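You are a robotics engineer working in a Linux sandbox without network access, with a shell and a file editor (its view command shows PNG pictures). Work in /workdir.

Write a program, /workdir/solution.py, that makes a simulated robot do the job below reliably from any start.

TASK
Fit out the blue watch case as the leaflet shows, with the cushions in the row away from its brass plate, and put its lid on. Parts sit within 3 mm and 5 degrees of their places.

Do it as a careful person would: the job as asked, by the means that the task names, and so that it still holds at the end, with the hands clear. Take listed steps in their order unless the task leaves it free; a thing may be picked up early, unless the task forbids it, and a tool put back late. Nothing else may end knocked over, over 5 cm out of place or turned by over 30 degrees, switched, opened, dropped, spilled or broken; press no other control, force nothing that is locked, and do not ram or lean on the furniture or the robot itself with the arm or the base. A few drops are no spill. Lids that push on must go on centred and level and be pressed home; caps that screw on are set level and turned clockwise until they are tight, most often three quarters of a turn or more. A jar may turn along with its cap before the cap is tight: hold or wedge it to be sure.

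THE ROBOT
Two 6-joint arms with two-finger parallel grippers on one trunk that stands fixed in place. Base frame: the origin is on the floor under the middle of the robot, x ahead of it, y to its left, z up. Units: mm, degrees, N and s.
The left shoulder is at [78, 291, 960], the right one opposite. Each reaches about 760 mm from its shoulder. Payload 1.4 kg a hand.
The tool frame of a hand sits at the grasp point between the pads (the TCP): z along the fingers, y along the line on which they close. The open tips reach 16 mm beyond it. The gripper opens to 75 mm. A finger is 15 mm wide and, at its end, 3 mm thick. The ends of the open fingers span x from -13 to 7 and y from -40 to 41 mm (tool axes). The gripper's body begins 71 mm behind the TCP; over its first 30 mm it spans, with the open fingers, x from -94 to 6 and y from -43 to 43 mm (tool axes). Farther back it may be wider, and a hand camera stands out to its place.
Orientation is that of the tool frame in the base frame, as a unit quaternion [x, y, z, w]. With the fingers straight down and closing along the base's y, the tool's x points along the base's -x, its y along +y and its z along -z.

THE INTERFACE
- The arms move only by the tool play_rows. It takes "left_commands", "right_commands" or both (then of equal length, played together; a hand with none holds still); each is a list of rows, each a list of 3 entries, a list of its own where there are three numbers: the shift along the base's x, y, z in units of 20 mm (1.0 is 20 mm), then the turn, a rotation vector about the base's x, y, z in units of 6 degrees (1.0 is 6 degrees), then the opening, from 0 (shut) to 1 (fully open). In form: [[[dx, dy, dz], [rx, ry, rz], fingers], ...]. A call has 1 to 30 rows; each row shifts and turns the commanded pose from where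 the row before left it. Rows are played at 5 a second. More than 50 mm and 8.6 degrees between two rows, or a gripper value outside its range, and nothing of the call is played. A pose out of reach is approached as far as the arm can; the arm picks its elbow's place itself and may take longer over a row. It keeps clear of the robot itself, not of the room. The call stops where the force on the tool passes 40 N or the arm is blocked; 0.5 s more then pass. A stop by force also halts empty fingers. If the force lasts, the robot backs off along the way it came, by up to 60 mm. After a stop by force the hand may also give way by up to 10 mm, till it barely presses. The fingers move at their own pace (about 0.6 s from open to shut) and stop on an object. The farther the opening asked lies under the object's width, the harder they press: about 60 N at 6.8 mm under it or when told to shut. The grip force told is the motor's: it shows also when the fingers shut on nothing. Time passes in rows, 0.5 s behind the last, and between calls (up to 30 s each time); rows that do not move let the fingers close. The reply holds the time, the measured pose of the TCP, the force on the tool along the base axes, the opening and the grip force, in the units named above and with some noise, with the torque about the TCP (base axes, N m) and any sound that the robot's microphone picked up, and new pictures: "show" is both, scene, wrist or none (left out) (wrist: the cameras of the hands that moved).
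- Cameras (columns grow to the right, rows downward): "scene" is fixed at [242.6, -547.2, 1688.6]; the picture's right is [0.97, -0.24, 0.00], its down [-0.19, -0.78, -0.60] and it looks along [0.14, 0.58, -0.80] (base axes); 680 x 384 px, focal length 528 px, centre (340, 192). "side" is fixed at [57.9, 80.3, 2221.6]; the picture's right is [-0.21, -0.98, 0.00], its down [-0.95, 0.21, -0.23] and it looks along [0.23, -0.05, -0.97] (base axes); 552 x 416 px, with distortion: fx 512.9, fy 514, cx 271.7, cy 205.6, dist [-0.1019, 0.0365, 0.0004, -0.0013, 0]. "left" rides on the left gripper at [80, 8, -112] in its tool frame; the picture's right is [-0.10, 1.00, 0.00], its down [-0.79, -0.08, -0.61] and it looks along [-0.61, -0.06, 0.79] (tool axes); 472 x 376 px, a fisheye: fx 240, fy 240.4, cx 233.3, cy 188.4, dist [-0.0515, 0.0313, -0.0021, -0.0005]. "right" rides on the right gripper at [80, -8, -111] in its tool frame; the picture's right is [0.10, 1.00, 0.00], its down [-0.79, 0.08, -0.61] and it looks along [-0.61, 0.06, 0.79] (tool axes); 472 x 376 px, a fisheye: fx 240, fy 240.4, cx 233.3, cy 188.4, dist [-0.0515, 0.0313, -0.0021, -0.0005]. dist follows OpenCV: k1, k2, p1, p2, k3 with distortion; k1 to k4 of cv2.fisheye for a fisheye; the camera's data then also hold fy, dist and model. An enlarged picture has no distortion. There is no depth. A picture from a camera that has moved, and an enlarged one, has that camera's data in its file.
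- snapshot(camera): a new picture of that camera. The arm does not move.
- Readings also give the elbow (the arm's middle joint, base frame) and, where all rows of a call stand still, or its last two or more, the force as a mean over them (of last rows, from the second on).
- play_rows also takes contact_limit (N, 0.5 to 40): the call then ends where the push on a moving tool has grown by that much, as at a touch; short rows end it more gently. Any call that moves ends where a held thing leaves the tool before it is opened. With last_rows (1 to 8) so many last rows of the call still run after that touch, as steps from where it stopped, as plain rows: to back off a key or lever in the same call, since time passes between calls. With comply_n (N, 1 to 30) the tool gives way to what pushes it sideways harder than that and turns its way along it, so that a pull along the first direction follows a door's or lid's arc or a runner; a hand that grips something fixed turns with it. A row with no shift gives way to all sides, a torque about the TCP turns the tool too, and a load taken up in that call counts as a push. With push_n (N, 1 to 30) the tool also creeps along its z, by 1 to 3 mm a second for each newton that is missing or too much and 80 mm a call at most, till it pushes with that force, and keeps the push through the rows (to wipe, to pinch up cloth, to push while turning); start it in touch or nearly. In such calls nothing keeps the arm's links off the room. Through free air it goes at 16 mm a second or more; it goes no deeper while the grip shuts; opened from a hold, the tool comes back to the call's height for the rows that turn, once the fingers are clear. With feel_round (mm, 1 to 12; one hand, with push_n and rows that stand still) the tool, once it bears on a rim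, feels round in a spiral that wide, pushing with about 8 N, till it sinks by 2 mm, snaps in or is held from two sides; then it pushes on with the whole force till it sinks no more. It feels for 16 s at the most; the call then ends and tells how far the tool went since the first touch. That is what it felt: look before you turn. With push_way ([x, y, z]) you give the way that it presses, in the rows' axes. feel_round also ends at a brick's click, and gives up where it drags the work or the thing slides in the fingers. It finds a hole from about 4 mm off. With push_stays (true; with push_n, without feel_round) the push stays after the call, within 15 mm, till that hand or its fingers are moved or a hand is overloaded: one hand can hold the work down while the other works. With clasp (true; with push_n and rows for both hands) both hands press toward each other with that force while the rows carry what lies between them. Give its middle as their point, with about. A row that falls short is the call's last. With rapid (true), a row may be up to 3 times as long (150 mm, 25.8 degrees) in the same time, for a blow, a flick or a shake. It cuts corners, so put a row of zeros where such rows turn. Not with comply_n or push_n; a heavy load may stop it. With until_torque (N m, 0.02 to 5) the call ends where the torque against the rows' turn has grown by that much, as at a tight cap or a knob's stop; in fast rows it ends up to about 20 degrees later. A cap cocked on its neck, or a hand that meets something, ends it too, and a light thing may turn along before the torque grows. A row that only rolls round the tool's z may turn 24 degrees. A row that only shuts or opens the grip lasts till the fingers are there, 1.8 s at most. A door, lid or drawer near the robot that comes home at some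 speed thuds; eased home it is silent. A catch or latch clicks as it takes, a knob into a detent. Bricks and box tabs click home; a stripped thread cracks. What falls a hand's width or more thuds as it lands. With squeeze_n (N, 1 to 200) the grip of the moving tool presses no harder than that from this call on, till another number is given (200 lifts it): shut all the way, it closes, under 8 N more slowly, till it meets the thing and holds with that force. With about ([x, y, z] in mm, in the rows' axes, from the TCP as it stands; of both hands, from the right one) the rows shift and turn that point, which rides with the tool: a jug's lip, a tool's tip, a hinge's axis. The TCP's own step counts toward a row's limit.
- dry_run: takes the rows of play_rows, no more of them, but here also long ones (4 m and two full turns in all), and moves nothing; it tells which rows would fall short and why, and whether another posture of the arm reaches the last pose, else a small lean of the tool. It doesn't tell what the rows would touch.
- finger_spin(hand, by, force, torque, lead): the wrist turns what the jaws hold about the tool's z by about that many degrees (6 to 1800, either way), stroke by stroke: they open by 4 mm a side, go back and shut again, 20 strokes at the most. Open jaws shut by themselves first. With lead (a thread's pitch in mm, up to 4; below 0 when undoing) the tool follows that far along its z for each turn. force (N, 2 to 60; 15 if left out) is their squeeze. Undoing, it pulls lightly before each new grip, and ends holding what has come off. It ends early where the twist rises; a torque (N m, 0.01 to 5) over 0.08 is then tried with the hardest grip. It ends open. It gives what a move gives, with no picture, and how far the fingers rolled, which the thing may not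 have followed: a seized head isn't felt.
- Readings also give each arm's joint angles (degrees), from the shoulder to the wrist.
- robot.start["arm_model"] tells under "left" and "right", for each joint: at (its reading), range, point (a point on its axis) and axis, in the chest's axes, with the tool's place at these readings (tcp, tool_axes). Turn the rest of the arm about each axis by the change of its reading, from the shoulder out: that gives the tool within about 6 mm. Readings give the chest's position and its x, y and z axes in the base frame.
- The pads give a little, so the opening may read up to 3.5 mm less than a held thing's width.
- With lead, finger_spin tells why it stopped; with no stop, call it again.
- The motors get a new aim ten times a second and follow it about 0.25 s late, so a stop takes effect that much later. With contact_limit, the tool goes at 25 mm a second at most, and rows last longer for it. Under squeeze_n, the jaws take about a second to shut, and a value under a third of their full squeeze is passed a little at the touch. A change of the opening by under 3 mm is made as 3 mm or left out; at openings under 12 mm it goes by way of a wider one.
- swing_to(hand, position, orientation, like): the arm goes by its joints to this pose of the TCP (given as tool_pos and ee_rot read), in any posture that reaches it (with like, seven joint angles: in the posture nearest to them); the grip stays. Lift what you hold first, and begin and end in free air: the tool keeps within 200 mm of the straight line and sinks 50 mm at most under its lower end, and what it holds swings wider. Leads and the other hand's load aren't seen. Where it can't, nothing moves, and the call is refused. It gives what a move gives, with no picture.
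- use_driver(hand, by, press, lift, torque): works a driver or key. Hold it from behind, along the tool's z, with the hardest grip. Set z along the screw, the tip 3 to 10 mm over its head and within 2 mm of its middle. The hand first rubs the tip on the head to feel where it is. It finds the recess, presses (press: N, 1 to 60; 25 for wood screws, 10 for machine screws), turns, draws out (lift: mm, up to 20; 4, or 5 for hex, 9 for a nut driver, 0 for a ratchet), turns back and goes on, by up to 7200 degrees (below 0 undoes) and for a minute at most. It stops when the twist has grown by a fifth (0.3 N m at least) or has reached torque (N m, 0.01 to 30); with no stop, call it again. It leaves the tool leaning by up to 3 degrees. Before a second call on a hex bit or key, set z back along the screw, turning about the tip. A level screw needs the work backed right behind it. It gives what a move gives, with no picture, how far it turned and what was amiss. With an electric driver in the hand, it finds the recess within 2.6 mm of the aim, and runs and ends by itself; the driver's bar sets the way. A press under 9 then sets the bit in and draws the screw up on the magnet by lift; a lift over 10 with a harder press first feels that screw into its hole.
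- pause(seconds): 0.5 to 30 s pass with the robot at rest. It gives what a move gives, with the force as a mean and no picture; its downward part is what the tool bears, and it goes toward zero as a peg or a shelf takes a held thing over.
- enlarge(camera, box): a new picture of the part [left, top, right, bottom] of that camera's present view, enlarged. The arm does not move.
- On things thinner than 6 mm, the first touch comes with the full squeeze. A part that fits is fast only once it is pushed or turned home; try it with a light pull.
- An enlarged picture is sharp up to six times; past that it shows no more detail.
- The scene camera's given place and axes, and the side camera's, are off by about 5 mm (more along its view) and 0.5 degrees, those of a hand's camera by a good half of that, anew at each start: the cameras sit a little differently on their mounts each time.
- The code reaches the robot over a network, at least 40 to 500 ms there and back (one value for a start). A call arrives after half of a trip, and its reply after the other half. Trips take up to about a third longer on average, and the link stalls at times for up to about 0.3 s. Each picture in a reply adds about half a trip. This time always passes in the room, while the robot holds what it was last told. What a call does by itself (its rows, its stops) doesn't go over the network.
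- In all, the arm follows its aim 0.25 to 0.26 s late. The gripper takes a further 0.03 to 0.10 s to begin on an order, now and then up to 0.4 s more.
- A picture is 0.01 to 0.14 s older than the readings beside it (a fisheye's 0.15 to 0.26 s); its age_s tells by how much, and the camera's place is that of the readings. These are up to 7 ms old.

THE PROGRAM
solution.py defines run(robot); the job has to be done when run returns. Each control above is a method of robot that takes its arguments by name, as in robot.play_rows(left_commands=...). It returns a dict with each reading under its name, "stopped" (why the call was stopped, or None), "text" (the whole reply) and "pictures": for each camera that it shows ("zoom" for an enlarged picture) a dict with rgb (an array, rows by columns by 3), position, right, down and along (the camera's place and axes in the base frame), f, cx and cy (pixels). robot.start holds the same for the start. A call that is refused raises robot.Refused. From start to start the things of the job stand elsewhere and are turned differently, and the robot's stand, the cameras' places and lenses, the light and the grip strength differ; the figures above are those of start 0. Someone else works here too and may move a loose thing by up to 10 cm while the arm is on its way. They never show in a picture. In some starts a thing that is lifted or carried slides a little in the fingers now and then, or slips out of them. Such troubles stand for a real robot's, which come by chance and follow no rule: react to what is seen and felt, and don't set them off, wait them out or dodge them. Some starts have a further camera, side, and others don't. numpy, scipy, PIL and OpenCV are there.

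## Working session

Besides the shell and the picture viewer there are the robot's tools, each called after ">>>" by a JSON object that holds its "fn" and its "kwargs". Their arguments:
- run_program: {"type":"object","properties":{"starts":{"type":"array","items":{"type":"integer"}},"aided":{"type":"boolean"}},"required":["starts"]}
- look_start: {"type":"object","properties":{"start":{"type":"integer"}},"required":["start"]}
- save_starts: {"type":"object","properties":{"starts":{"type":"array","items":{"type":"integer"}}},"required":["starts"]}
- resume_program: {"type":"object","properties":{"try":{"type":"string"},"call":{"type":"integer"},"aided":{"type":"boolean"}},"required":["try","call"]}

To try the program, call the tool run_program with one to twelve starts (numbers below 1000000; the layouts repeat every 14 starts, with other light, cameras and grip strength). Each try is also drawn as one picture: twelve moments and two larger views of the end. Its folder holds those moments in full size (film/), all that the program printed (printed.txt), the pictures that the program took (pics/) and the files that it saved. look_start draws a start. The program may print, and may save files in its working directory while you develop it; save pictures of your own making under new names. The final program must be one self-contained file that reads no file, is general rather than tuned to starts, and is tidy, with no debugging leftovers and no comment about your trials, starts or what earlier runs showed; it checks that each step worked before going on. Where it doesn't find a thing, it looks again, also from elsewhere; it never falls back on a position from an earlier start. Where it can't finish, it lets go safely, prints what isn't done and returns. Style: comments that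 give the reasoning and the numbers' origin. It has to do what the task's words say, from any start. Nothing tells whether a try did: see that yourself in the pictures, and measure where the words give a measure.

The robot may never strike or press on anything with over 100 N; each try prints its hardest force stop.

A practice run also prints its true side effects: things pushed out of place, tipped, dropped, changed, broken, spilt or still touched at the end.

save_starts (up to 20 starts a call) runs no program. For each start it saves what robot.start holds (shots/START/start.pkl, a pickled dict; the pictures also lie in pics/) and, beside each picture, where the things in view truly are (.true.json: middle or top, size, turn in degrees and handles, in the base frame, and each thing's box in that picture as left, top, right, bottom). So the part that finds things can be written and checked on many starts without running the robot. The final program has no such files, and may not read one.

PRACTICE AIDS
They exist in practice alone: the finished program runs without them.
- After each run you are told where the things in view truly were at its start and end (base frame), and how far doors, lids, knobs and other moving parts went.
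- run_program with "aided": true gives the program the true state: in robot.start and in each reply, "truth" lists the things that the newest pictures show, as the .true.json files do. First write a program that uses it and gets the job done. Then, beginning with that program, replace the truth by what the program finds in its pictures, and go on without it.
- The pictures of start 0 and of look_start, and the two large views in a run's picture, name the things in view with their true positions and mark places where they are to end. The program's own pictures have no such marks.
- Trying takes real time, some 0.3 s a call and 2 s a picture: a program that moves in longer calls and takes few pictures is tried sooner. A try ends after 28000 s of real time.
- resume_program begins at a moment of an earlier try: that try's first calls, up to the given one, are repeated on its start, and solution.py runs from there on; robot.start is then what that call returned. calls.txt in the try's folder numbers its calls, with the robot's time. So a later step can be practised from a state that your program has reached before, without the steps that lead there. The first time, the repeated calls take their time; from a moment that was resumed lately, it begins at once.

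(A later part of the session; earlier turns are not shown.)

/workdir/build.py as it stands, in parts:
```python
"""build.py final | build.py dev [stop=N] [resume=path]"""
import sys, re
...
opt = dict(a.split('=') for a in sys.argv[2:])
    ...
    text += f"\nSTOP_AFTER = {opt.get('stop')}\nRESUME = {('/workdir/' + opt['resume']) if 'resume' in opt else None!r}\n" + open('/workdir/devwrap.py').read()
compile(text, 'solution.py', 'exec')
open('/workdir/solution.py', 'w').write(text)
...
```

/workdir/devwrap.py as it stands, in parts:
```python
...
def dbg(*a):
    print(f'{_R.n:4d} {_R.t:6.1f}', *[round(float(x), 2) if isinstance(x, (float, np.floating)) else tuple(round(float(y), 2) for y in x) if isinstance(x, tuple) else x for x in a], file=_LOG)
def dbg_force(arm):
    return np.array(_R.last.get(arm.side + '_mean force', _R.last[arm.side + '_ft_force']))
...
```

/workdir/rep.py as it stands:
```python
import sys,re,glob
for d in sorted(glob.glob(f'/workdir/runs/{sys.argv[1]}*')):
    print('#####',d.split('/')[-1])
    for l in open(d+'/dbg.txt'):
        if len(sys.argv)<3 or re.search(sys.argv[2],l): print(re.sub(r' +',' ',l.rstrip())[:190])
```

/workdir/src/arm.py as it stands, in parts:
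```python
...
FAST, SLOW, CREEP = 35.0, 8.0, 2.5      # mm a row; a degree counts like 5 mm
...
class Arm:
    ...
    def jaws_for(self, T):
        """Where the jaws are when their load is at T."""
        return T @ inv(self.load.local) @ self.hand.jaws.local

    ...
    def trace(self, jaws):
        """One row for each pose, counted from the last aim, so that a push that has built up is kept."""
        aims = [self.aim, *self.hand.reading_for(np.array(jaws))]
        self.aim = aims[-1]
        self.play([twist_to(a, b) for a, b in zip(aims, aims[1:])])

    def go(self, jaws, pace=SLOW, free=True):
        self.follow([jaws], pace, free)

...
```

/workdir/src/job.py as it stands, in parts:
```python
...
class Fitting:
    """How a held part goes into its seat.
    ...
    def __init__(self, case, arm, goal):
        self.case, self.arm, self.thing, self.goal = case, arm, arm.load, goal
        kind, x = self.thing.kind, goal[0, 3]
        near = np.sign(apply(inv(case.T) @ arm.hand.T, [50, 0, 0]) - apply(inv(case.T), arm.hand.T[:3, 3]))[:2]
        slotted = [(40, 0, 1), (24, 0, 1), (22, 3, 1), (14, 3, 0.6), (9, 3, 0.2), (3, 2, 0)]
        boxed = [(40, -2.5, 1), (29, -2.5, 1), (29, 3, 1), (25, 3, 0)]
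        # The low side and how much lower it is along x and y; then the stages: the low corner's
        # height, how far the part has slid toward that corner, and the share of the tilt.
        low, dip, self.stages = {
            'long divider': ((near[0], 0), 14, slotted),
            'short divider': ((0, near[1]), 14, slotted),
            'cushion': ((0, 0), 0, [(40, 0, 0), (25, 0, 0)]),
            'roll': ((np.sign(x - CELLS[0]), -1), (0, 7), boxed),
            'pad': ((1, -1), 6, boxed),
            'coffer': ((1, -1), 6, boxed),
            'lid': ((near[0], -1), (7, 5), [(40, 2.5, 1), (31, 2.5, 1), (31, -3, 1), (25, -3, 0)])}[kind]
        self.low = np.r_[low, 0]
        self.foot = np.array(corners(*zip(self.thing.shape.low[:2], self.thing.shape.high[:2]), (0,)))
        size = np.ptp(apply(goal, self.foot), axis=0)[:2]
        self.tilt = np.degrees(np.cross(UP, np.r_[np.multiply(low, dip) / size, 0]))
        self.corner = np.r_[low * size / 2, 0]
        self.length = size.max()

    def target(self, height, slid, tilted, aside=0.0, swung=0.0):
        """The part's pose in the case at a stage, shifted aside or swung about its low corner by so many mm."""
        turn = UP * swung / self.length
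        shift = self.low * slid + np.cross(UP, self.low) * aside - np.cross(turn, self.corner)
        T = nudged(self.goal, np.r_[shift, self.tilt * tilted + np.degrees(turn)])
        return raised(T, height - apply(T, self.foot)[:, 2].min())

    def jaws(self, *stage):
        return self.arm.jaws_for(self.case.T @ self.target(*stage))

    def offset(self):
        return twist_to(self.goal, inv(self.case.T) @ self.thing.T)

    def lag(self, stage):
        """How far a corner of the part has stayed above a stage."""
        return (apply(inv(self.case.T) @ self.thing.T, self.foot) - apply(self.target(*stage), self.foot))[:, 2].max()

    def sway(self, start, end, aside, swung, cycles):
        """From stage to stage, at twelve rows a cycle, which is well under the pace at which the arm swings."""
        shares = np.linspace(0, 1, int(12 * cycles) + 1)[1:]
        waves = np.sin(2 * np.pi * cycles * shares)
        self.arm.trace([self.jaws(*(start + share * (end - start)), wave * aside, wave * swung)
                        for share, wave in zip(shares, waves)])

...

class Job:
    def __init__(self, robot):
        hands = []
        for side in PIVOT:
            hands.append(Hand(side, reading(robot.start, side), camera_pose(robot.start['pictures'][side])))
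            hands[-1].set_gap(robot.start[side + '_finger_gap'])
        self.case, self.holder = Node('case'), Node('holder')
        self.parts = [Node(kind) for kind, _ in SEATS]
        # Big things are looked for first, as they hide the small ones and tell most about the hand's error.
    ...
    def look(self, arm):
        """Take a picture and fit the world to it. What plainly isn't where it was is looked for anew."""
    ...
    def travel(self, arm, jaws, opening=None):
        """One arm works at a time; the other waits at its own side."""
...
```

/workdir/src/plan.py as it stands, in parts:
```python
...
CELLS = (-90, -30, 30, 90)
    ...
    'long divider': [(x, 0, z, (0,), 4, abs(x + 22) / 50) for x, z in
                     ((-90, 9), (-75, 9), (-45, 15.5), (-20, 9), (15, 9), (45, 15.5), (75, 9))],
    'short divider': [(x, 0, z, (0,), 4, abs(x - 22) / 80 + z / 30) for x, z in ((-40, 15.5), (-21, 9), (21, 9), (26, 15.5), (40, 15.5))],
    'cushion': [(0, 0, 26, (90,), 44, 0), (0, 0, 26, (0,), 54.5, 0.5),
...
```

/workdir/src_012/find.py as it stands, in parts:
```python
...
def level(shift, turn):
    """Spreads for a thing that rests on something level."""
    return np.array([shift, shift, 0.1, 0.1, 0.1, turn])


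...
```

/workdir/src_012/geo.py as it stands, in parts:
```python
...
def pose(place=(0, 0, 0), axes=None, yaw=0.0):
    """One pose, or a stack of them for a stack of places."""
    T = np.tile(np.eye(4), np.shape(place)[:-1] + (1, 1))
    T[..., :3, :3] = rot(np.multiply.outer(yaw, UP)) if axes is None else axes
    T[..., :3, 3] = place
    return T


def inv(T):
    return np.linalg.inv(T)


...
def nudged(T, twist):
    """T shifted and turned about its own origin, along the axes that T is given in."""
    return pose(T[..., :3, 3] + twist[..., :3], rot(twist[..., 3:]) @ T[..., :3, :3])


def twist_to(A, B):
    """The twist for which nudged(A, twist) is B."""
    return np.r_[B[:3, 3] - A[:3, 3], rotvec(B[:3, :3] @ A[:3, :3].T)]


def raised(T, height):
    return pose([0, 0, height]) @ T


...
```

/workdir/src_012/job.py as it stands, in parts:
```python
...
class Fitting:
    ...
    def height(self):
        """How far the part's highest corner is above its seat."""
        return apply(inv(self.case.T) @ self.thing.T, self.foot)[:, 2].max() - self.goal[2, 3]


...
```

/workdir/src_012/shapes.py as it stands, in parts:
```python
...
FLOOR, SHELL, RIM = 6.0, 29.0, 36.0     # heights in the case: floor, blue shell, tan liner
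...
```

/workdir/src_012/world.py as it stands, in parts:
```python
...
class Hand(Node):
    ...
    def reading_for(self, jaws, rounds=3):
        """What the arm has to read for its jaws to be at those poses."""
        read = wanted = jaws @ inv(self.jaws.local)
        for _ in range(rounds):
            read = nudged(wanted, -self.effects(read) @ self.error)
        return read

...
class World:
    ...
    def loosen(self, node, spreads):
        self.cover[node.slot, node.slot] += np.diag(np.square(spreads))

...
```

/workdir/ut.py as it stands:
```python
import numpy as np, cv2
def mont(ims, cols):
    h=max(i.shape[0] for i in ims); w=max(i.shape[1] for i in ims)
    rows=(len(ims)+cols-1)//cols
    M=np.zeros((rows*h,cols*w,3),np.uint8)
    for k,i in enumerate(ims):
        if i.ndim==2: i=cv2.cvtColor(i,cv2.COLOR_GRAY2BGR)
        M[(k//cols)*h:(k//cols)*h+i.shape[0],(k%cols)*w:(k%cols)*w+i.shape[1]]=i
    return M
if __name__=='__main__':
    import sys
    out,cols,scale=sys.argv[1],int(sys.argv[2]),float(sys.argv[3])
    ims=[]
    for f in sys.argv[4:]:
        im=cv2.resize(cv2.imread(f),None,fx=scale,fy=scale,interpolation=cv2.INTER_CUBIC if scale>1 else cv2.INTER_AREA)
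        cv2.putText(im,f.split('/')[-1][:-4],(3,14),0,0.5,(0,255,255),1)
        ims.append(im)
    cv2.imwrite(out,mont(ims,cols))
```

```bash
cd /workdir; python3 rep.py 013_start0 | grep -v checkpoint | cut -c1-150 | head -130
```

```text
##### 013_start0
 7 16.0 confirm coffer 0.33 58.13 (0.46, 59.04)
 7 16.0 lost coffer [ 297.4 -137.9 740. ]
 28 56.1 === MOVE long divider left lean 20 seat 0 cost 0.17 from [390.7 132.4 748.4] to [0. 0. 6.] wall 84
 33 68.9 grip error [ 1.2 -0.7 2.5 -0.1 -0.1 -0.1]
 36 71.4 gap 3.1 4 in hand [-0.1 -0. 1.5 0.1 0.1 0.2]
 40 77.6 hover [ 6. -1.4 54.9 -0.2 -0.5 -0.3]
 44 82.2 seen [ 2.6 2.2 -0.6 -0.1 -0.2 0.5] in hand [-0.3 -0.1 1.9 -0. -0.1 0.3]
 45 84.6 lined [ 0. 0.2 0.6 -0. 0.1 -0.1]
 46 90.1 stage 1 0 [24. 0. 1.] lag 10.18 [0.2 2.8 9.8 0.5 0.2 0.1] [ 0.9 -0.1 4.7]
 47 93.3 stage 1 1 [24. -2.2 1. ] lag 10.29 [-1.4 3.2 9. 0.6 0.6 0.2] [0.6 0.4 5.2]
 48 96.3 stage 1 2 [24. -4.4 1. ] lag 10.18 [-3.4 3.7 8.4 0.5 0.8 0.2] [0.6 0.4 5. ]
 49 99.5 stage 1 3 [24. -6.6 1. ] lag 9.97 [-5.4 4. 7.5 0.6 1.2 0.4] [0.5 0.7 4.9]
 51 100.7 down False 0.0 [-1.2 4.3 33. 0.8 -2. 0.6]
 55 105.9 hover [ 0.5 -0.2 58.1 0. -2.9 -0.1]
 58 109.1 seen [-0. -0.6 1. -0.1 0.1 -0. ] in hand [-0.5 -0.1 2. -0.1 -0.1 0.3]
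 59 111.5 lined [ 0.8 -0.2 0. -0.2 -0.2 -0.1]
 60 117.0 stage 1 0 [24. 0. 1.] lag -0.38 [ 0. 0.5 -0.6 -0.1 -0.1 -0. ] [-0.4 0.6 0.3]
 61 118.9 stage 2 0 [22. 3. 1.] lag 0.72 [ 2.1 0.7 0.5 -0.1 -0.1 -0. ] [ 0.3 -0.9 0.3]
 62 124.4 stage 3 0 [14. 3. 0.6] lag 0.57 [ 2. -0.3 -1.6 -0.2 -1. -0.1] [-2.8 -0.3 0.2]
 63 126.3 stage 4 0 [9. 3. 0.2] lag 4.59 [ 3.1 -0.2 1.7 -0.2 -1.3 -0.3] [-0.7 0.3 0. ]
 64 129.4 stage 4 1 [9. 5.2 0.2] lag 0.51 [ 4. -0.4 -1.6 -0.2 -1. -0.3] [-1.4 -0.2 -1.1]
 65 131.4 stage 5 0 [3. 4.2 0. ] lag 5.24 [ 3. 0.3 3.3 -0. -0.9 -0.2] [-2.5 0.5 0.9]
 67 132.6 down True 0.0 [-0.3 0.1 0.6 0.2 -0.9 -0.1]
 71 137.8 seated 1 [-0.3 1.6 -0.2 0.8 -0.3 -0.6] (0.43, 70.63)
 71 137.8 === MOVE short divider left lean 20 seat 1 cost 0.44 from [360. 142.1 748.4] to [-60. 0. 6.] wall 220
 76 147.1 grip error [ 0.4 0.1 0.4 -0.1 0.1 0.1]
 79 149.6 gap 3.1 4 in hand [ 0.7 0.2 -0.3 -0.1 0.4 0.4]
 84 159.1 hover [ 2.9 0.2 55.5 0.2 -0.4 -0.7]
 87 163.1 seen [-0.9 1.7 -1.6 -0.1 0.3 0.9] in hand [ 0.7 0.2 -0.2 -0.1 0.3 0.3]
 88 165.3 lined [ 0.4 -0.1 0.6 -0.1 -0.1 -0.1]
 89 170.8 stage 1 0 [24. 0. 1.] lag 0.26 [ 0.6 -0. 0.2 0.1 -0. -0.2] [-0.5 0.5 -0.6]
 90 172.7 stage 2 0 [22. 3. 1.] lag 0.14 [ 0.7 3.2 -0.5 0.6 -0.1 -0.2] [ 0.6 0.4 -0.3]
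 91 178.2 stage 3 0 [14. 3. 0.6] lag 2.07 [ 0.6 3.7 1. 1. 0.3 -0.2] [ 0.5 -0.8 0.4]
 92 180.1 stage 4 0 [9. 3. 0.2] lag 0.34 [-0.4 2.9 -0.5 0.8 0.6 -0.1] [-0.5 0.8 0.1]
 93 182.0 stage 5 0 [3. 2. 0.] lag 3.46 [-0.4 1.8 2.8 0.6 0.7 -0.1] [-0.7 0.4 1.2]
 95 183.2 down True 0.0 [-0.1 0.2 0.3 0.5 0.8 -0.2]
 100 189.3 seated 0 [-0.7 -0.1 2. 0.6 1.4 -0.3] (0.57, 48.31)
 100 189.3 === MOVE short divider left lean 20 seat 2 cost 0.44 from [328.9 151.4 748.3] to [0. 0. 6.] wall 300
 105 200.6 grip error [ 0.7 -1. 1.6 -0.1 0. -0. ]
 108 203.0 gap 3.1 4 in hand [ 1.8 0. 0.3 -0.1 0.3 0.2]
 112 211.6 hover [ 2.9 -0. 56.2 0.2 -0.5 -0.8]
 115 215.6 seen [-0.8 4.4 -2.1 0.2 0.2 1. ] in hand [ 2. 0.1 0.2 -0.1 0. 0.3]
 116 218.0 lined [ 0.6 -0.1 0.6 -0. -0.3 -0.2]
 117 223.6 stage 1 0 [24. 0. 1.] lag 0.98 [ 1. -0.3 0.7 0.2 0.1 -0.4] [-0.6 0.5 0.1]
 118 225.4 stage 2 0 [22. 3. 1.] lag 0.04 [ 1.8 3.1 -0.8 0.8 -0.1 -0.5] [0.2 0.7 0.8]
 119 230.9 stage 3 0 [14. 3. 0.6] lag 1.39 [ 0.7 3. 0.3 1. 0.5 -0.3] [1.1 0.2 0.5]
 120 232.8 stage 4 0 [9. 3. 0.2] lag 0.4 [-0.2 2.6 -0.4 0.7 0.3 -0.1] [-1. 1.1 -0.7]
 121 234.7 stage 5 0 [3. 2. 0.] lag 3.81 [-0.1 1.3 3.1 0.6 0.1 -0. ] [ 1.6 -0.8 -0.2]
 124 237.1 down True 0.0 [-0.1 0.3 -0. 0.5 0.3 -0.3]
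 128 242.1 seated 0 [-0.5 -0.2 0.1 -0. 1.3 -0.4] (0.67, 60.0)
 128 242.1 === MOVE short divider left lean 20 seat 3 cost 0.57 from [297.6 161.1 748. ] to [60. 0. 6.] wall 393
 133 253.2 grip error [-0.4 -0.3 0.2 -0.1 0.5 -0.3]
 136 255.7 gap 3.1 4 in hand [ 1.2 0.1 -0.3 -0.2 0.3 0.3]
 140 264.1 hover [ 2.3 -2. 52.2 -0.1 -0.3 -1.1]
 143 268.2 seen [ 3.1 4.6 0.9 0.2 -0.1 1. ] in hand [ 1.2 0.1 -0.3 -0.1 0.1 0.3]
 144 270.6 lined [-0.3 -0.3 0.1 -0.2 -0.4 0.1]
 145 276.1 stage 1 0 [24. 0. 1.] lag 0.08 [ 0.5 0.3 0.1 0. 0. -0.1] [-0.4 0.6 0.3]
 146 277.9 stage 2 0 [22. 3. 1.] lag -0.84 [ 1.1 3.4 -1.3 0.4 -0.1 -0.3] [ 1.1 -0.4 0.4]
 147 283.4 stage 3 0 [14. 3. 0.6] lag 2.14 [ 0.4 3.7 1.3 0.8 0.1 -0.4] [ 0.5 -0.1 0. ]
 148 285.4 stage 4 0 [9. 3. 0.2] lag 1.35 [-0.4 3.3 0.6 0.7 0.1 -0.3] [-2.4 0.7 -0.6]
 149 287.2 stage 5 0 [3. 2. 0.] lag 2.35 [-0.1 1.9 2.1 0.2 0.2 -0.3] [-2.9 1.4 1.1]
 152 289.6 down True 0.0 [-0.1 0.2 0. 0.4 0.4 -0.3]
 156 294.5 seated 0 [-0.4 -0.2 -0.8 -0.2 1. -0.3] (0.69, 44.21)
 156 294.5 === MOVE cushion left lean 20 seat 4 cost 0.13 from [298. 24.4 739.5] to [-90. 30. 6.] wall 492
 161 303.6 grip error [-1.1 -0.4 0.2 -0.1 0.1 -0.3]
 165 308.2 gap 38.4 44.0 in hand [-1.5 2.4 -0.2 -0.4 0.1 -0.3]
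 169 315.5 hover [ 6.2 1.4 57. -0.5 -1. -0.4]
 172 318.8 seen [-1.8 3. -1.8 0.1 -0.2 0.2] in hand [-1.8 2.4 0.3 -0.5 -0.3 -0.4]
 173 321.0 lined [ 1.3 -0.9 3.2 -0.1 -0.5 0.1]
 174 324.1 stage 1 0 [25. 0. 0.] lag 1.62 [ 0.5 2.6 1.4 0.3 -0. 0.1] [-0.9 0.5 -0.7]
 175 327.2 stage 2 0 [12. 0. 0.] lag 2.91 [ 0.5 2.4 2.6 0.5 -0.1 0.1] [ 0.1 -0.1 0. ]
 177 328.4 down True 6.0 [-1.7 2.3 8.5 1. 0. 0.4]
 181 333.5 seated 0 [ 0.4 -0.9 0.6 1.6 0.2 -0.3] (0.89, 32.38)
 181 333.5 === MOVE cushion left lean 28 seat 5 cost 0.58 from [532.6 -18.3 739.7] to [-30. 30. 6.] wall 564
 186 342.3 grip error [ 0.9 0.1 0.4 0. -0.3 0.2]
 190 347.2 confirm cushion 0.41 43.71 (0.34, 37.15)
 190 347.2 lost cushion [534.9 -16.5 739.7]
 190 347.2 Traceback (most recent call last):
 File "solution.py", line 1552, in run
 job.run()
 ~~~~~~~^^
 File "solution.py", line 1470, in run
 self.take(arm, move)
 ~~~~~~~~~^^^^^^^^^^^
 File "solution.py", line 1380, in take
 dbg('gap', hand.gap, move.width, 'in hand', twist_to(inv(move.local), inv(hand.jaws.T) @ thing.T))
 ~~~~~~~~~~~~~~~~~^~~~~~~~~
ValueError: matmul: Input operand 1 does not have enough dimensions (has 0, gufunc core with signature (n?,k),(k,m?)->(n?,m?) requires 1)

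 190 347.2 END wall 586
```

```bash
cd /workdir && python3 rep.py 013_start5 | grep -v checkpoint | cut -c1-150 | head -75
```

```text
##### 013_start5
 14 31.6 === MOVE case left lean 20 seat None cost -13.46 from [585.6 108.3 740. ] to [571.9 123.3 740. ] wall 49
 19 44.2 grip error [-0.5 0.1 0.7 -0.3 -0.1 0.1]
 22 47.2 gap 8.4 8.5 in hand [ 3.6 0.2 -0.7 -0. 0.8 0.1]
 23 49.8 put down at [ 0.9 0.8 0.6 0.1 -0.2 -0.9]
 27 54.0 === MOVE long divider left lean 28 seat 0 cost 2.64 from [473.2 107.9 747.8] to [0. 0. 6.] wall 87
 32 64.3 grip error [ 0.4 0.1 -0.5 -0.1 -0.5 0.1]
 35 66.8 gap 3.0 4 in hand [-0.3 -0.2 -0.3 0.2 0.3 0.1]
 40 74.1 hover [ 2. -7.2 47.5 -1. -0.3 -0.2]
 43 77.6 seen [ 6.7 -2.5 15.7 -0.5 -1.7 0.4] in hand [-0.3 -0.2 0. -0. 0.1 0.2]
 44 80.9 lined [-0.4 1.7 -6.3 0.6 0.3 -0.2]
 45 86.4 stage 1 0 [24. 0. 1.] lag 10.27 [-0.5 4.3 10.2 0.9 0. -0.1] [ 2.5 -0.7 3.2]
 46 89.5 stage 1 1 [24. -2.2 1. ] lag 10.22 [-1.4 4.4 10.1 1. 0. -0.1] [2.2 0.4 3.2]
 47 92.7 stage 1 2 [24. -4.4 1. ] lag 9.92 [-2.4 4.7 9.6 0.8 0.2 -0.1] [3.8 0.9 3.4]
 48 95.8 stage 1 3 [24. -6.6 1. ] lag 9.4 [-4. 5.4 8.7 0.8 0.3 0.4] [1.1 1. 3.4]
 50 97.0 down False 0.0 [ 0.1 5.6 35.3 0.9 -3.1 0.6]
 54 102.3 hover [ 1.2 -1.1 58.6 -0.2 -3.8 0.3]
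 57 105.7 seen [-0.3 -0.4 2.3 -0.2 -0.1 -0.2] in hand [-0.4 -0.2 -0.2 -0.1 0.1 0.2]
 58 108.2 lined [-0.5 0.5 -3.9 0.2 0.3 0. ]
 59 113.7 stage 1 0 [24. 0. 1.] lag 9.25 [0.6 4.2 9.2 1. 0. 0.1] [1.7 0.4 4.4]
 60 116.9 stage 1 1 [24. -2.2 1. ] lag 9.95 [-0.6 4.8 9.7 1. 0.1 0.3] [3.3 0.3 3.2]
 61 120.0 stage 1 2 [24. -4.4 1. ] lag 9.8 [-2.4 5. 9.2 1. 0.3 0.3] [ 3. -0.6 5.6]
 62 123.2 stage 1 3 [24. -6.6 1. ] lag 9.92 [-4.4 5.6 8.9 1.1 0.4 0.5] [ 3.4 -1.1 3.6]
 65 125.6 down False 0.0 [ 1.2 5. 34.4 1. -2.9 0.6]
 68 129.8 hover [ 2. -0.5 60.9 0.3 -3.4 -0.1]
 71 133.1 seen [-0.4 -1.5 -0.2 -0.1 0. -0.2] in hand [-0.4 -0.2 -0.5 -0.2 0.1 0.1]
 72 135.6 lined [ 0.4 1.5 0.7 0.2 0. -0.1]
 73 141.2 stage 1 0 [24. 0. 1.] lag 8.74 [-0.1 5.4 8.6 1.2 0. 0.3] [1.6 0.4 5.4]
 74 144.4 stage 1 1 [24. -2.2 1. ] lag 8.68 [-1.6 6. 8.3 1.3 0.2 0.4] [ 2.3 -0.2 4.2]
 75 147.5 stage 1 2 [24. -4.4 1. ] lag 8.54 [-3. 5.6 7.8 1.3 0.3 0.4] [ 0.4 -0.3 4.3]
 76 150.7 stage 1 3 [24. -6.6 1. ] lag 8.64 [-4.6 6.3 7.3 1.3 0.6 0.5] [ 1.5 -0.6 4.5]
 79 153.1 down False 0.0 [-0.1 6.5 32.9 1.4 -2.6 0.9]
 82 157.1 hover [ 0.7 -0.3 56.1 0.3 -3.2 0.2]
 86 161.5 seen [ 0.9 -2.9 1.9 -0.7 -0.3 -0.2] in hand [-0.4 -0.1 -0.6 -0.4 0.4 0.1]
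 87 163.9 lined [-3. -0.1 -3.1 0.7 0.8 0. ]
 88 169.4 stage 1 0 [24. 0. 1.] lag 9.06 [-1. 5.2 8.6 0.9 -0.2 0.2] [ 2.6 -0.8 5.1]
 89 172.8 stage 1 1 [24. -2.2 1. ] lag 9.44 [-2.7 5.4 9. 0.9 -0.2 0.2] [ 2.9 -0.7 3. ]
 90 175.9 stage 1 2 [24. -4.4 1. ] lag 8.32 [-3.2 5.7 8.3 0.8 -0. 0.3] [ 4.5 -0.6 2.6]
 91 179.1 stage 1 3 [24. -6.6 1. ] lag 8.02 [-5.4 5.8 7.6 0.7 0.2 0.3] [1.9 0.6 2.6]
 93 180.2 down False 0.0 [-0.9 5.5 33.7 0.7 -3.1 0.6]
 96 184.4 hover [-0. 0.2 58.6 0.2 -3.7 -0.1]
 99 187.9 seen [ 0.3 -0.1 1.6 -0.2 0.2 -0. ] in hand [-0.3 -0.1 -0.7 -0.4 0.8 0.1]
 100 190.3 lined [-0.3 -0.4 -3.7 0.4 0.3 -0.1]
 101 196.0 stage 1 0 [24. 0. 1.] lag 7.88 [0.4 4.3 7.6 1. 0.1 0.1] [ 1.4 -1.1 3.4]
 102 199.2 stage 1 1 [24. -2.2 1. ] lag 7.81 [-0.8 4.2 7.5 1. 0.1 -0. ] [0.6 0.6 3.5]
 103 202.3 stage 1 2 [24. -4.4 1. ] lag 8.23 [-2.4 4.9 7.5 1.1 0.3 0.2] [0.3 0.2 4.2]
 104 205.4 stage 1 3 [24. -6.6 1. ] lag 7.67 [-4. 5.6 6.8 1. 0.4 0.3] [ 1.2 -0.1 3.8]
 106 206.6 down False 0.0 [ 1.8 5.4 32.8 0.9 -2.7 0.5]
 109 210.8 hover [ 1.1 0.7 59.9 0.1 -3.1 0. ]
 113 215.3 seen [-1.8 -0.6 -5.4 -0.1 0.4 -0.3] in hand [-0. -0.1 -0.9 -0.5 1.4 0. ]
 114 217.1 lined [ 1.7 0.5 4.5 0.1 -0.2 0.1]
 115 222.6 stage 1 0 [24. 0. 1.] lag 8.12 [-0.2 3.7 7.7 1. -0.2 0.3] [1.3 0. 4.3]
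 116 225.8 stage 1 1 [24. -2.2 1. ] lag 7.76 [-1.7 3.9 7.7 0.9 -0. 0.4] [ 2.1 -0.8 3.9]
 117 229.1 stage 1 2 [24. -4.4 1. ] lag 7.98 [-2. 4.1 7.9 0.9 0. 0.4] [ 3.4 -0.7 5.4]
 118 232.2 stage 1 3 [24. -6.6 1. ] lag 7.29 [-3.9 4.7 6.9 1. 0.2 0.6] [0.6 1. 3.5]
 120 233.4 down False 0.0 [ 0.2 5.1 33.3 1. -2.8 0.8]
 123 237.5 Traceback (most recent call last):
 File "solution.py", line 1552, in run
 job.run()
 ~~~~~~~^^
 File "solution.py", line 1479, in run
 self.seat(arm, move)
 ~~~~~~~~~^^^^^^^^^^^
 File "solution.py", line 1433, in seat
 raise Trouble(f'the {thing.kind} would not go in')
<run_path>.Trouble: the long divider would not go in

 123 237.5 END wall 403
```

```bash
cd /workdir && python3 rep.py 013 END; python3 ut.py v/m1.png 2 0.8 runs/013_start5/o0035.jpg runs/013_start5/o0071.jpg runs/013_start5/o0079.jpg runs/013_start0/o0190.jpg; python3 rep.py 013_start9 | grep -v checkpoint | cut -c1-120 | grep -v "stage [245] 0" | head -90
```

```text
##### 013_start0
 190 347.2 END wall 586
##### 013_start4
 159 305.0 END wall 526
##### 013_start5
 123 237.5 END wall 403
##### 013_start9
 255 523.9 END wall 1047
##### 013_start9
 13 29.3 === MOVE case left lean 20 seat None cost -10.64 from [569.2 15. 740. ] to [521.6 12.6 740. ] wall 45
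 18 41.0 grip error [ 1.4 0.6 0.5 -0.5 -0.1 -0.3]
 21 44.0 gap 9.8 8.5 in hand [ 1.2 0.8 -2.6 -0.1 0.5 -0.4]
 22 47.1 put down at [ 2.4 2.9 -0.3 -0.2 0.2 0.9]
 27 52.6 === MOVE long divider right lean 28 seat 0 cost 0.89 from [424.7 50.3 747.9] to [0. 0. 6.] wall 85
 33 70.9 grip error [ 1.5 0.5 1.3 -0. -0.2 -0.1]
 36 73.3 gap 3.1 4 in hand [ 0.9 0. -1.2 0.1 0.2 0.1]
 40 79.0 hover [-1.5 -3.7 59.2 -0.4 0.3 -0.5]
 43 82.2 seen [ 1. 1.2 0.2 0.5 -0.4 0.6] in hand [ 0.9 0.1 -1.4 0.1 -0.3 0.1]
 44 84.4 lined [-0.1 1.1 1.2 0.2 0. 0.2]
 45 89.9 stage 1 0 [24. 0. 1.] lag -1.16 [-0.7 0.9 -1.3 0.1 0.1 -0.4] [-1.2 0. -0.2]
 47 97.2 stage 3 0 [14. 3. 0.6] lag 13.33 [-6.6 0.9 10.2 0.3 1.5 -0.1] [-1. -1.3 1.8]
 48 100.2 stage 3 1 [14. 5.2 0.6] lag 13.61 [-8.8 3.1 9.7 0.3 1.9 -0.3] [-2.3 -0.2 1.9]
 49 103.2 stage 3 2 [14. 7.4 0.6] lag 14.09 [-11.5 3.6 9.1 0.9 2.4 -0.2] [0.5 0.2 3.7]
 50 106.3 stage 3 3 [14. 9.6 0.6] lag 13.4 [-12.5 4. 8.4 0.9 2.4 -0.2] [-0.8 0.3 1.9]
 52 107.4 down False 0.0 [-2.4 2.1 21.3 0.8 4.7 -0.8]
 55 111.5 hover [ 0.1 1. 58.3 0.1 3.4 0.1]
 58 114.5 seen [ 0.3 -0.5 -0.1 0.3 -0.2 -0.2] in hand [ 1. -0. -1.6 0.2 -0.4 0.2]
 59 116.7 lined [ 1.5 -0.2 1.8 -0.2 -0.2 -0.3]
 60 122.1 stage 1 0 [24. 0. 1.] lag -2.24 [-0.9 0.3 -2.9 0. -0.3 -0.1] [-0.9 -1. 0. ]
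 62 129.4 stage 3 0 [14. 3. 0.6] lag 3.39 [-3.3 1.6 1.6 0. 0.8 -0.1] [ 3.1 1.7 -1. ]
 63 132.5 stage 3 1 [14. 5.2 0.6] lag -0.6 [-4.9 0.5 -1.7 0.1 0.5 0.1] [-1. 0.5 0.4]
 65 137.3 stage 4 1 [9. 7.4 0.2] lag -0.42 [-6.2 0.9 -2. 0.2 0.7 0.2] [-1.8 0. -0.1]
 69 141.7 down True 0.0 [0. 0.1 0.1 0.1 0.8 0.1]
 74 147.5 seated 1 [ 0.2 0. -0.6 -0. 0.4 0.1] (0.62, 56.16)
 74 147.5 === MOVE short divider left lean 28 seat 1 cost 0.84 from [392.8 58.4 748.3] to [-60. 0. 6.] wall 241
 80 163.8 grip error [-1.3 0. 0. -0. -0. -0.1]
 83 166.1 gap 3.1 4 in hand [ 0.6 -0.1 -0.3 0. -0.2 0.1]
 87 173.8 hover [ 3.9 -0.4 55.6 -0.8 -0. -1. ]
 90 177.6 seen [ 3.3 2.5 1.1 -0.2 -0.8 0.5] in hand [ 0.6 -0.2 -0.3 -0.1 -0.3 0.1]
 91 179.9 lined [ 1.2 0.7 1.6 0.1 -0.3 -0.2]
 92 185.3 stage 1 0 [24. 0. 1.] lag 4.07 [ 0.8 -2.4 3.6 -0.5 0. -0.1] [-0.2 0. 4.2]
 93 188.4 stage 1 1 [24. -2.2 1. ] lag 3.8 [ 0.8 -3.9 3.2 -0.6 -0.1 -0.1] [-1. 0.7 3.2]
 94 191.4 stage 1 2 [24. -4.4 1. ] lag 2.95 [ 1.7 -5. 2.2 -0.7 -0.1 -0.2] [-2.6 1.7 1.8]
 96 198.7 stage 3 0 [14. -1.4 0.6] lag -2.25 [ 1.4 -0.7 -2.6 -0.3 0. -0.1] [-0.3 -0.5 0. ]
 100 203.5 down True 0.0 [ 0.3 1. 0.4 0.1 0.6 -0.1]
 104 208.2 seated 0 [-0.3 -0.2 0.3 -0.2 1.1 -0.1] (0.67, 61.91)
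 104 208.2 === MOVE short divider left lean 28 seat 2 cost 0.92 from [360.9 66.4 748.3] to [0. 0. 6.] wall 337
 109 218.8 grip error [ 0.8 -1.1 0.9 -0. -0.2 -0.1]
 112 221.1 gap 3.1 4 in hand [ 0.7 -0.2 0.2 0.1 -0. -0. ]
 116 229.0 hover [ 2.6 -0.6 57.5 -0. -0.3 -0.8]
 120 233.9 seen [ 1.9 4.1 -2.5 0.5 0. 0.5] in hand [ 0.7 -0.2 0.3 -0.1 -0.2 -0. ]
 121 236.0 lined [-0.1 -0.3 -2.6 -0.1 0.1 0.2]
 122 241.4 stage 1 0 [24. 0. 1.] lag 3.46 [-0.1 -0.2 3.3 0.1 -0.1 -0.2] [0.1 1.2 1.3]
 123 244.4 stage 1 1 [24. -2.2 1. ] lag 1.15 [-0.2 -1.8 1.1 -0. 0.1 -0.1] [-0.4 1.1 -0.1]
 125 251.7 stage 3 0 [14. 0.8 0.6] lag 3.31 [ 0.1 1.6 2.8 0.4 0.2 -0.2] [-0.6 1.5 0.3]
 126 254.8 stage 3 1 [14. 3. 0.6] lag 1.09 [ 1.4 3.5 0.5 0.6 -0. -0.2] [ 0.4 -0.5 0.7]
 128 259.6 stage 4 1 [9. 5.2 0.2] lag 0.78 [ 1.9 4.8 -0.5 1.2 0.1 -0.1] [-1.5 2.3 -0.2]
 132 263.7 down True 0.0 [ 0.4 0.3 0.6 0.8 0.2 -0.2]
 136 268.6 seated 0 [-0.4 -0.5 -0.1 0. 1.1 -0.2] (0.68, 58.29)
 136 268.6 === MOVE short divider right lean 28 seat 3 cost 0.84 from [329.5 74.3 748.2] to [60. 0. 6.] wall 450
 142 284.0 grip error [-0.4 -0.6 0. 0.1 0.2 -0.1]
 145 286.4 gap 3.4 4 in hand [-3.3 0.1 -1.2 0.2 -0.3 -0.1]
 150 295.1 hover [-3.1 1.1 58.1 -0.3 0.9 -0.4]
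 153 298.9 seen [ 1. -0. -0.3 0.2 0.3 -0.3] in hand [-3.3 0.2 -1. 0.2 -0.2 0.3]
 154 301.2 lined [ 0.8 -0.4 2. 0.1 -0.1 -0.1]
 155 306.7 stage 1 0 [24. 0. 1.] lag 0.48 [-0.7 -0.5 0.1 0.4 -0.1 0. ] [0.8 0.6 0.9]
 157 314.1 stage 3 0 [14. 3. 0.6] lag 3.81 [-0.2 3.6 2.1 1.6 -0.1 -0.4] [1.2 1.3 0. ]
 158 317.1 stage 3 1 [14. 5.2 0.6] lag 1.08 [-0.7 3.5 -0.4 1.4 -0.1 -0.6] [-0.9 -1.3 0.6]
 160 322.0 stage 4 1 [9. 7.4 0.2] lag 3.24 [-0.9 5.2 1.5 1.6 0. -0.4] [0.7 1.3 2. ]
 161 325.0 stage 4 2 [9. 9.6 0.2] lag 3.24 [-1. 7.2 1.4 1.7 0.1 -0.6] [ 1.7 -0.2 2.1]
 162 328.3 stage 4 3 [ 9. 11.8 0.2] lag 2.98 [-0.8 9.2 0.8 2.1 0.4 -0.6] [-0.5 -1.2 1.7]
 164 333.1 stage 5 1 [ 3. 13. 0.] lag 10.25 [-1.7 9.8 7.7 2.4 0.2 -0.6] [0.3 0.7 3.3]
 165 336.2 stage 5 2 [ 3. 15.2 0. ] lag 10.46 [-1.9 11.8 7.6 2.6 0.5 -0.5] [ 0.2 -0.2 1.7]
 166 339.2 stage 5 3 [ 3. 17.4 0. ] lag 10.51 [-1.9 13.8 7.5 2.8 0.4 -0.7] [1.2 0. 3.2]
 168 340.4 down False 7.0 [-0.3 0.9 5.1 2.7 0.5 -0.2]
 171 344.8 hover [-3. 4. 55.3 6.4 0.1 0.5]
 174 347.7 seen [ 0. -0.7 1.4 0. -0.3 0. ] in hand [-3.4 0.2 -1. 0.2 -0.2 0.3]
 175 349.9 lined [-1.4 0.5 0.5 -0.2 -0. 0.1]
 176 355.4 stage 1 0 [24. 0. 1.] lag 2.47 [-0.8 -0.3 2.2 0.3 0.1 0.1] [ 1.1 -0.1 0.6]
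 178 362.6 stage 3 0 [14. 3. 0.6] lag 3.08 [-0.8 3. 1.9 1.1 0.2 -0.2] [1.6 0.3 1.1]
 179 365.7 stage 3 1 [14. 5.2 0.6] lag 1.83 [-1.1 4.7 0.8 1. 0.4 -0.4] [1.6 0.4 0. ]
 181 370.6 stage 4 1 [9. 7.4 0.2] lag 2.61 [-1. 6.6 1. 1.5 0.4 -0.3] [-1.7 -1.5 2.1]
 183 375.5 stage 5 1 [3. 8.6 0. ] lag 8.91 [-1.6 7.9 7.2 1.6 0.3 -0.1] [0.5 0.1 3.4]
 184 378.5 stage 5 2 [ 3. 10.8 0. ] lag 9.27 [-1.8 9.3 7.2 1.9 0.7 -0.4] [-0.8 -1.3 1.2]
 185 381.6 stage 5 3 [ 3. 13. 0.] lag 9.27 [-2.2 11.2 7.1 2. 0.8 -0.6] [ 0.4 -1.4 2. ]
 187 382.7 down False 7.0 [-0.3 1.1 4.7 2. 0.8 -0.4]
 190 387.2 hover [-2.3 3.4 58.4 6.5 0.2 0.5]
 193 390.2 seen [-0.1 -0.6 -0.1 -0.2 -0.3 0. ] in hand [-3.5 0.1 -1.1 0.2 -0. 0.4]
 194 392.5 lined [-0.9 -1.6 -0.9 -0.1 0.4 -0.4]
 195 397.9 stage 1 0 [24. 0. 1.] lag 0.2 [-0.9 0.4 0.1 0.1 -0. 0.3] [ 1.1 0.3 -0.3]
 197 405.2 stage 3 0 [14. 3. 0.6] lag 3.36 [-0.5 3.5 2.1 1.2 0.3 -0.4] [ 0.3 -0.7 -0.2]
 198 408.2 stage 3 1 [14. 5.2 0.6] lag 0.89 [-0.8 5.2 -0.1 1. 0.2 -0.4] [ 1. -0.8 -0.7]
 201 415.0 stage 5 1 [3. 6.4 0. ] lag 8.38 [-1.4 6. 7. 1.3 0.3 -0.1] [ 0.5 -0.3 2.9]
 202 418.0 stage 5 2 [3. 8.6 0. ] lag 8.71 [-1.6 7.4 7.1 1.5 0.4 -0.4] [-0.2 -1.1 2.1]
 203 421.1 stage 5 3 [ 3. 10.8 0. ] lag 9.12 [-2. 9.5 7.3 1.7 0.8 -0.4] [ 1.2 -0.2 3.3]
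 205 422.2 down False 7.0 [-0.3 1.2 4.5 1.7 0.9 -0.4]
 208 426.6 hover [-2.7 3.8 58.9 6.8 0. 0.5]
 211 429.6 seen [-1.9 -1. -0.9 -0.1 -0. 0.1] in hand [-3.6 0.1 -1.2 0.3 -0. 0.5]
```

View /workdir/v/m1.png

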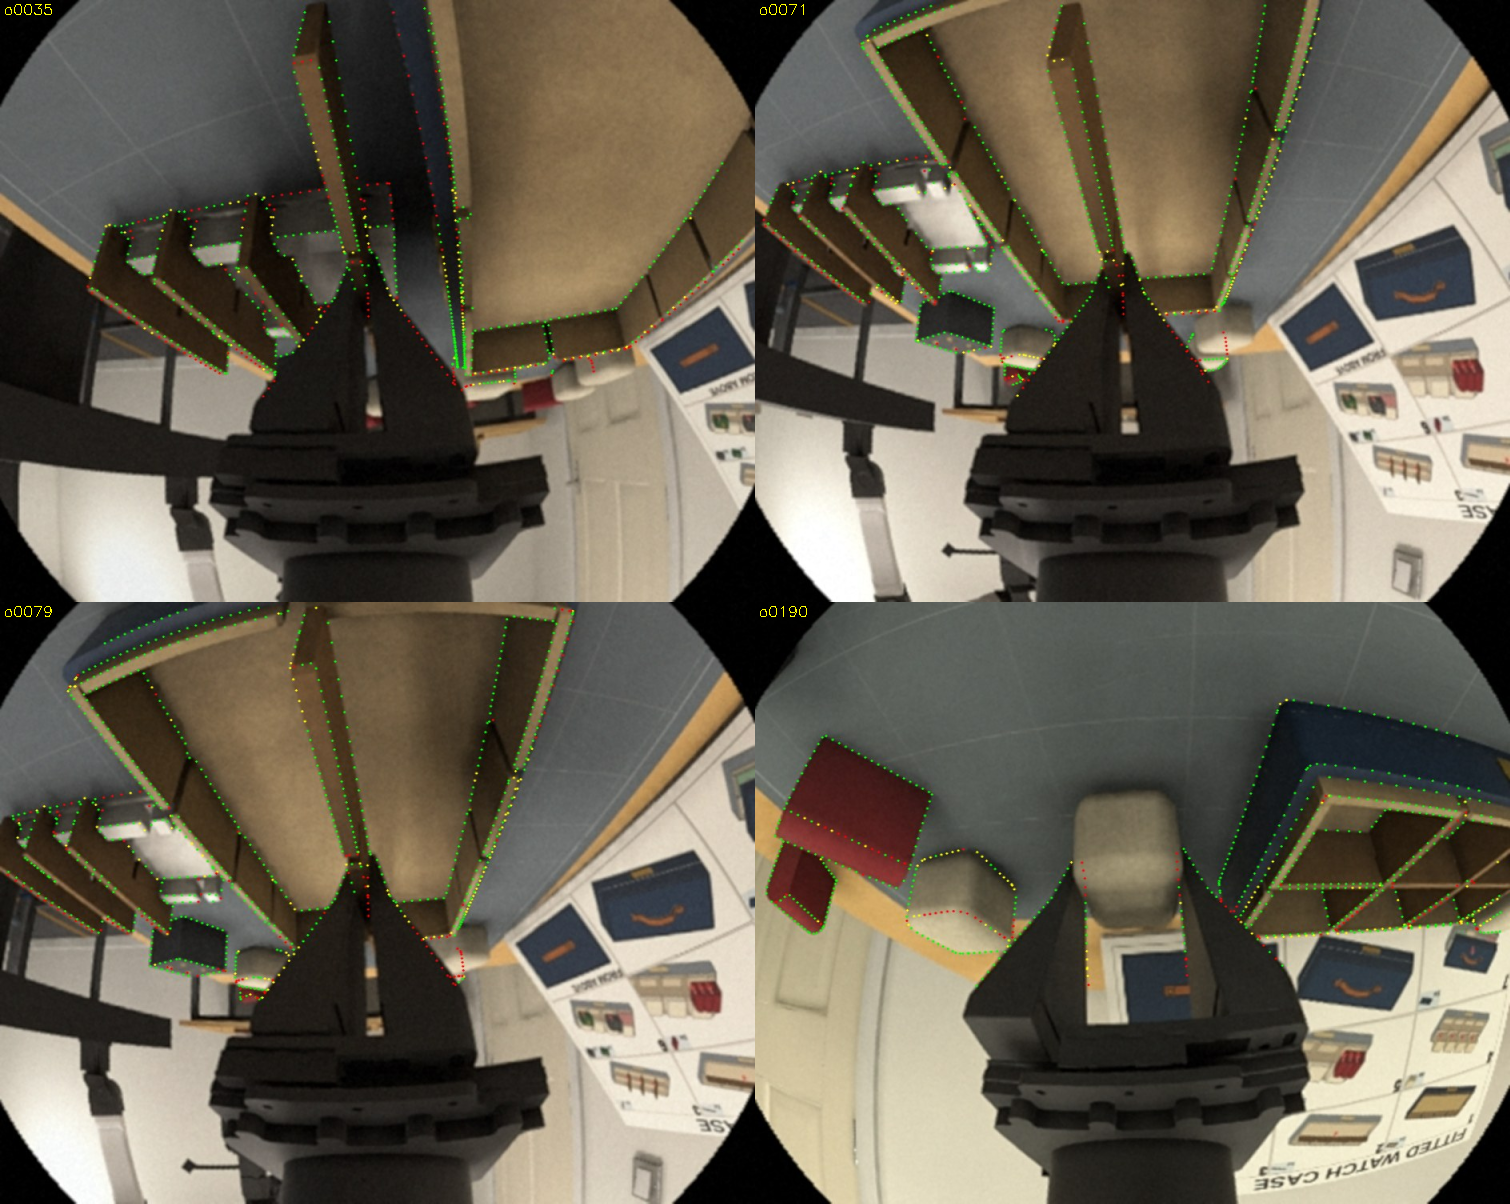

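```bash
cd /workdir && python3 - <<'EOF'
p=open('src/plan.py').read()
p=p.replace("""[(x, 0, z, (0,), 4, abs(x - 22) / 80 + z / 30) for x, z in ((-40, 15.5), (-21, 9), (21, 9), (26, 15.5), (40, 15.5))],""",
"""[(x, 0, 13.5, (0,), 4, abs(x - 30) / 80) for x in (-42, -26, 30, 42)],""")
p=p.replace("((-90, 9), (-75, 9), (-45, 15.5), (-20, 9), (15, 9), (45, 15.5), (75, 9))","((-90, 9), (-75, 9), (-45, 13.5), (-20, 9), (15, 9), (45, 13.5), (75, 9))")
open('src/plan.py','w').write(p)

a=open('src/arm.py').read()
a=a.replace('''        """One row for each pose, counted from the last aim, so that a push that has built up is kept."""
        aims = [self.aim, *self.hand.reading_for(np.array(jaws))]
''','''        """One row for each pose. A downward push is kept, but the outward drift that comes with it is mended."""
        start = nudged(self.aim, twist_to(self.aim, self.hand.read) * [1, 1, 0, 0, 0, 1])
        aims = [start, *self.hand.reading_for(np.array(jaws))]
''')
open('src/arm.py','w').write(a)

j=open('src/job.py').read()
s=j.index("        slotted = [(40"); e=j.index("        self.low = np.r_[low, 0]")
j=j[:s]+'''        # The stages: the low corner's height, how far the part has slid toward that corner, the share of the tilt.
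        slotted = [(42, 0, 1), (29.5, 0, 1), (22.5, 0, 1), (22.5, 3, 1), (18, 3, 0.8), (15, 3, 0.5), (8, 3, 0.2), (3, 2, 0)]
        boxed = [(42, -2.5, 1), (28, -2.5, 1), (28, 3, 1), (24, 3, 0), (3, 1, 0)]
        # The low side, and how much lower it is along x and y.
        low, dip, self.stages = {
            'long divider': ((near[0], 0), 14, slotted),
            'short divider': ((0, near[1]), 14, slotted),
            'cushion': ((0, 0), 0, [(42, 0, 0), (25, 0, 0), (3, 0, 0)]),
            'roll': ((np.sign(x - CELLS[0]), -1), (0, 7), boxed),
            'pad': ((1, -1), 6, boxed),
            'coffer': ((1, -1), 6, boxed),
            'lid': ((near[0], -1), (7, 5), [(42, 2.5, 1), (31, 2.5, 1), (31, -3, 1), (24, -3, 0)])}[kind]
'''+j[e:]
s=j.index("    def sway(self"); e=j.index("class Job:")
j=j[:s]+'''    def move(self, start, end, rows, aside=0.0, swung=0.0):
        shares = np.arange(1, rows + 1) / rows
        self.arm.trace([self.jaws(*(start + share * (end - start)), wave * aside, wave * swung)
                        for share, wave in zip(shares, np.sin(2 * np.pi * shares))])

    def enter(self, bottom):
        """Go through the stages down to that height. Tells whether the part came along."""
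        stages, slotted = np.array(self.stages, float), 'divider' in self.thing.kind
        stages[:, 0] = np.maximum(stages[:, 0], bottom)
        self.arm.go(self.jaws(*stages[0]), SLOW / 2)
        dbg('  lined', twist_to(self.jaws(*stages[0]), self.arm.hand.jaws.T))
        self.arm.aim = self.arm.hand.read
        toward = np.sign(stages[-1, 1] - stages[0, 1])
        for index in range(1, len(stages)):
            start, end = stages[index - 1:index + 1]
            entering = self.stages[index][1] == self.stages[0][1]
            self.move(start, end, int(abs(end - start) @ [0.5, 0.5, 6]) + 2)
            for retry in range(4):
                dbg('  stage', index, retry, end, 'lag', self.lag(end), twist_to(self.target(*end), inv(self.case.T) @ self.thing.T), dbg_force(self.arm))
                if self.lag(end) < 3.3 + max(self.goal[2, 3] - end[0], 0):
                    break
                if retry == 3:
                    return False
                start = end.copy()
                if not entering:
                    stages[index:, 1] += 1.5 * toward
                elif not slotted or end[0] < SHELL:
                    stages[index:, 1] -= 2.2 * toward
                self.move(start, end, 14, 4 * (entering and slotted), (4 if slotted else 1.5) * (not entering))
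        return True


'''+j[e:]
open('src/job.py','w').write(j)

b=open('build.py').read()
b=b.replace("compile(text,","    if 'exp' in opt: text += open('/workdir/' + opt['exp']).read()\ncompile(text,")
open('build.py','w').write(b)
EOF
cat > exp2.py <<'EOF'

def _seat(self, arm, move):
    thing, world = move.thing, self.world
    self.travel(arm, arm.jaws_for(self.case.T @ raised(move.goal, RIM + 28 - move.goal[2, 3])))
    self.look(arm)
    for bias in [(0,0,0),(0,2.5,0),(0,-2.5,0),(2,0,0),(-2,0,0),(0,0,0.7),(0,0,-0.7),(0,0,0),(0,0,0)]:
        goal = nudged(move.goal, np.array([bias[0], bias[1], 0, 0, 0, bias[2]]))
        fit = Fitting(self.case, arm, goal)
        dbg('BIAS', bias, fit.low)
        arm.go(fit.jaws(RIM + 13, *fit.stages[0][1:]))
        self.look(arm)
        dbg('  seen', twist_to(fit.jaws(RIM + 13, *fit.stages[0][1:]), arm.hand.jaws.T), 'in hand', twist_to(inv(move.local), inv(arm.hand.jaws.T) @ thing.T))
        entered = fit.enter(3)
        world.loosen(self.case, level(2, 0.7))
        self.look(arm)
        fit = Fitting(self.case, arm, move.goal)
        dbg('  down', entered, fit.offset())
        arm.go(raised(arm.hand.jaws.T, 55 - fit.offset()[2]), free=False)
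        world.loosen(self.case, level(1, 0.5))
        self.look(arm)
    raise SystemExit
Job.seat = _seat
EOF
python3 build.py dev exp=exp2.py
```

```text
1581 lines
```

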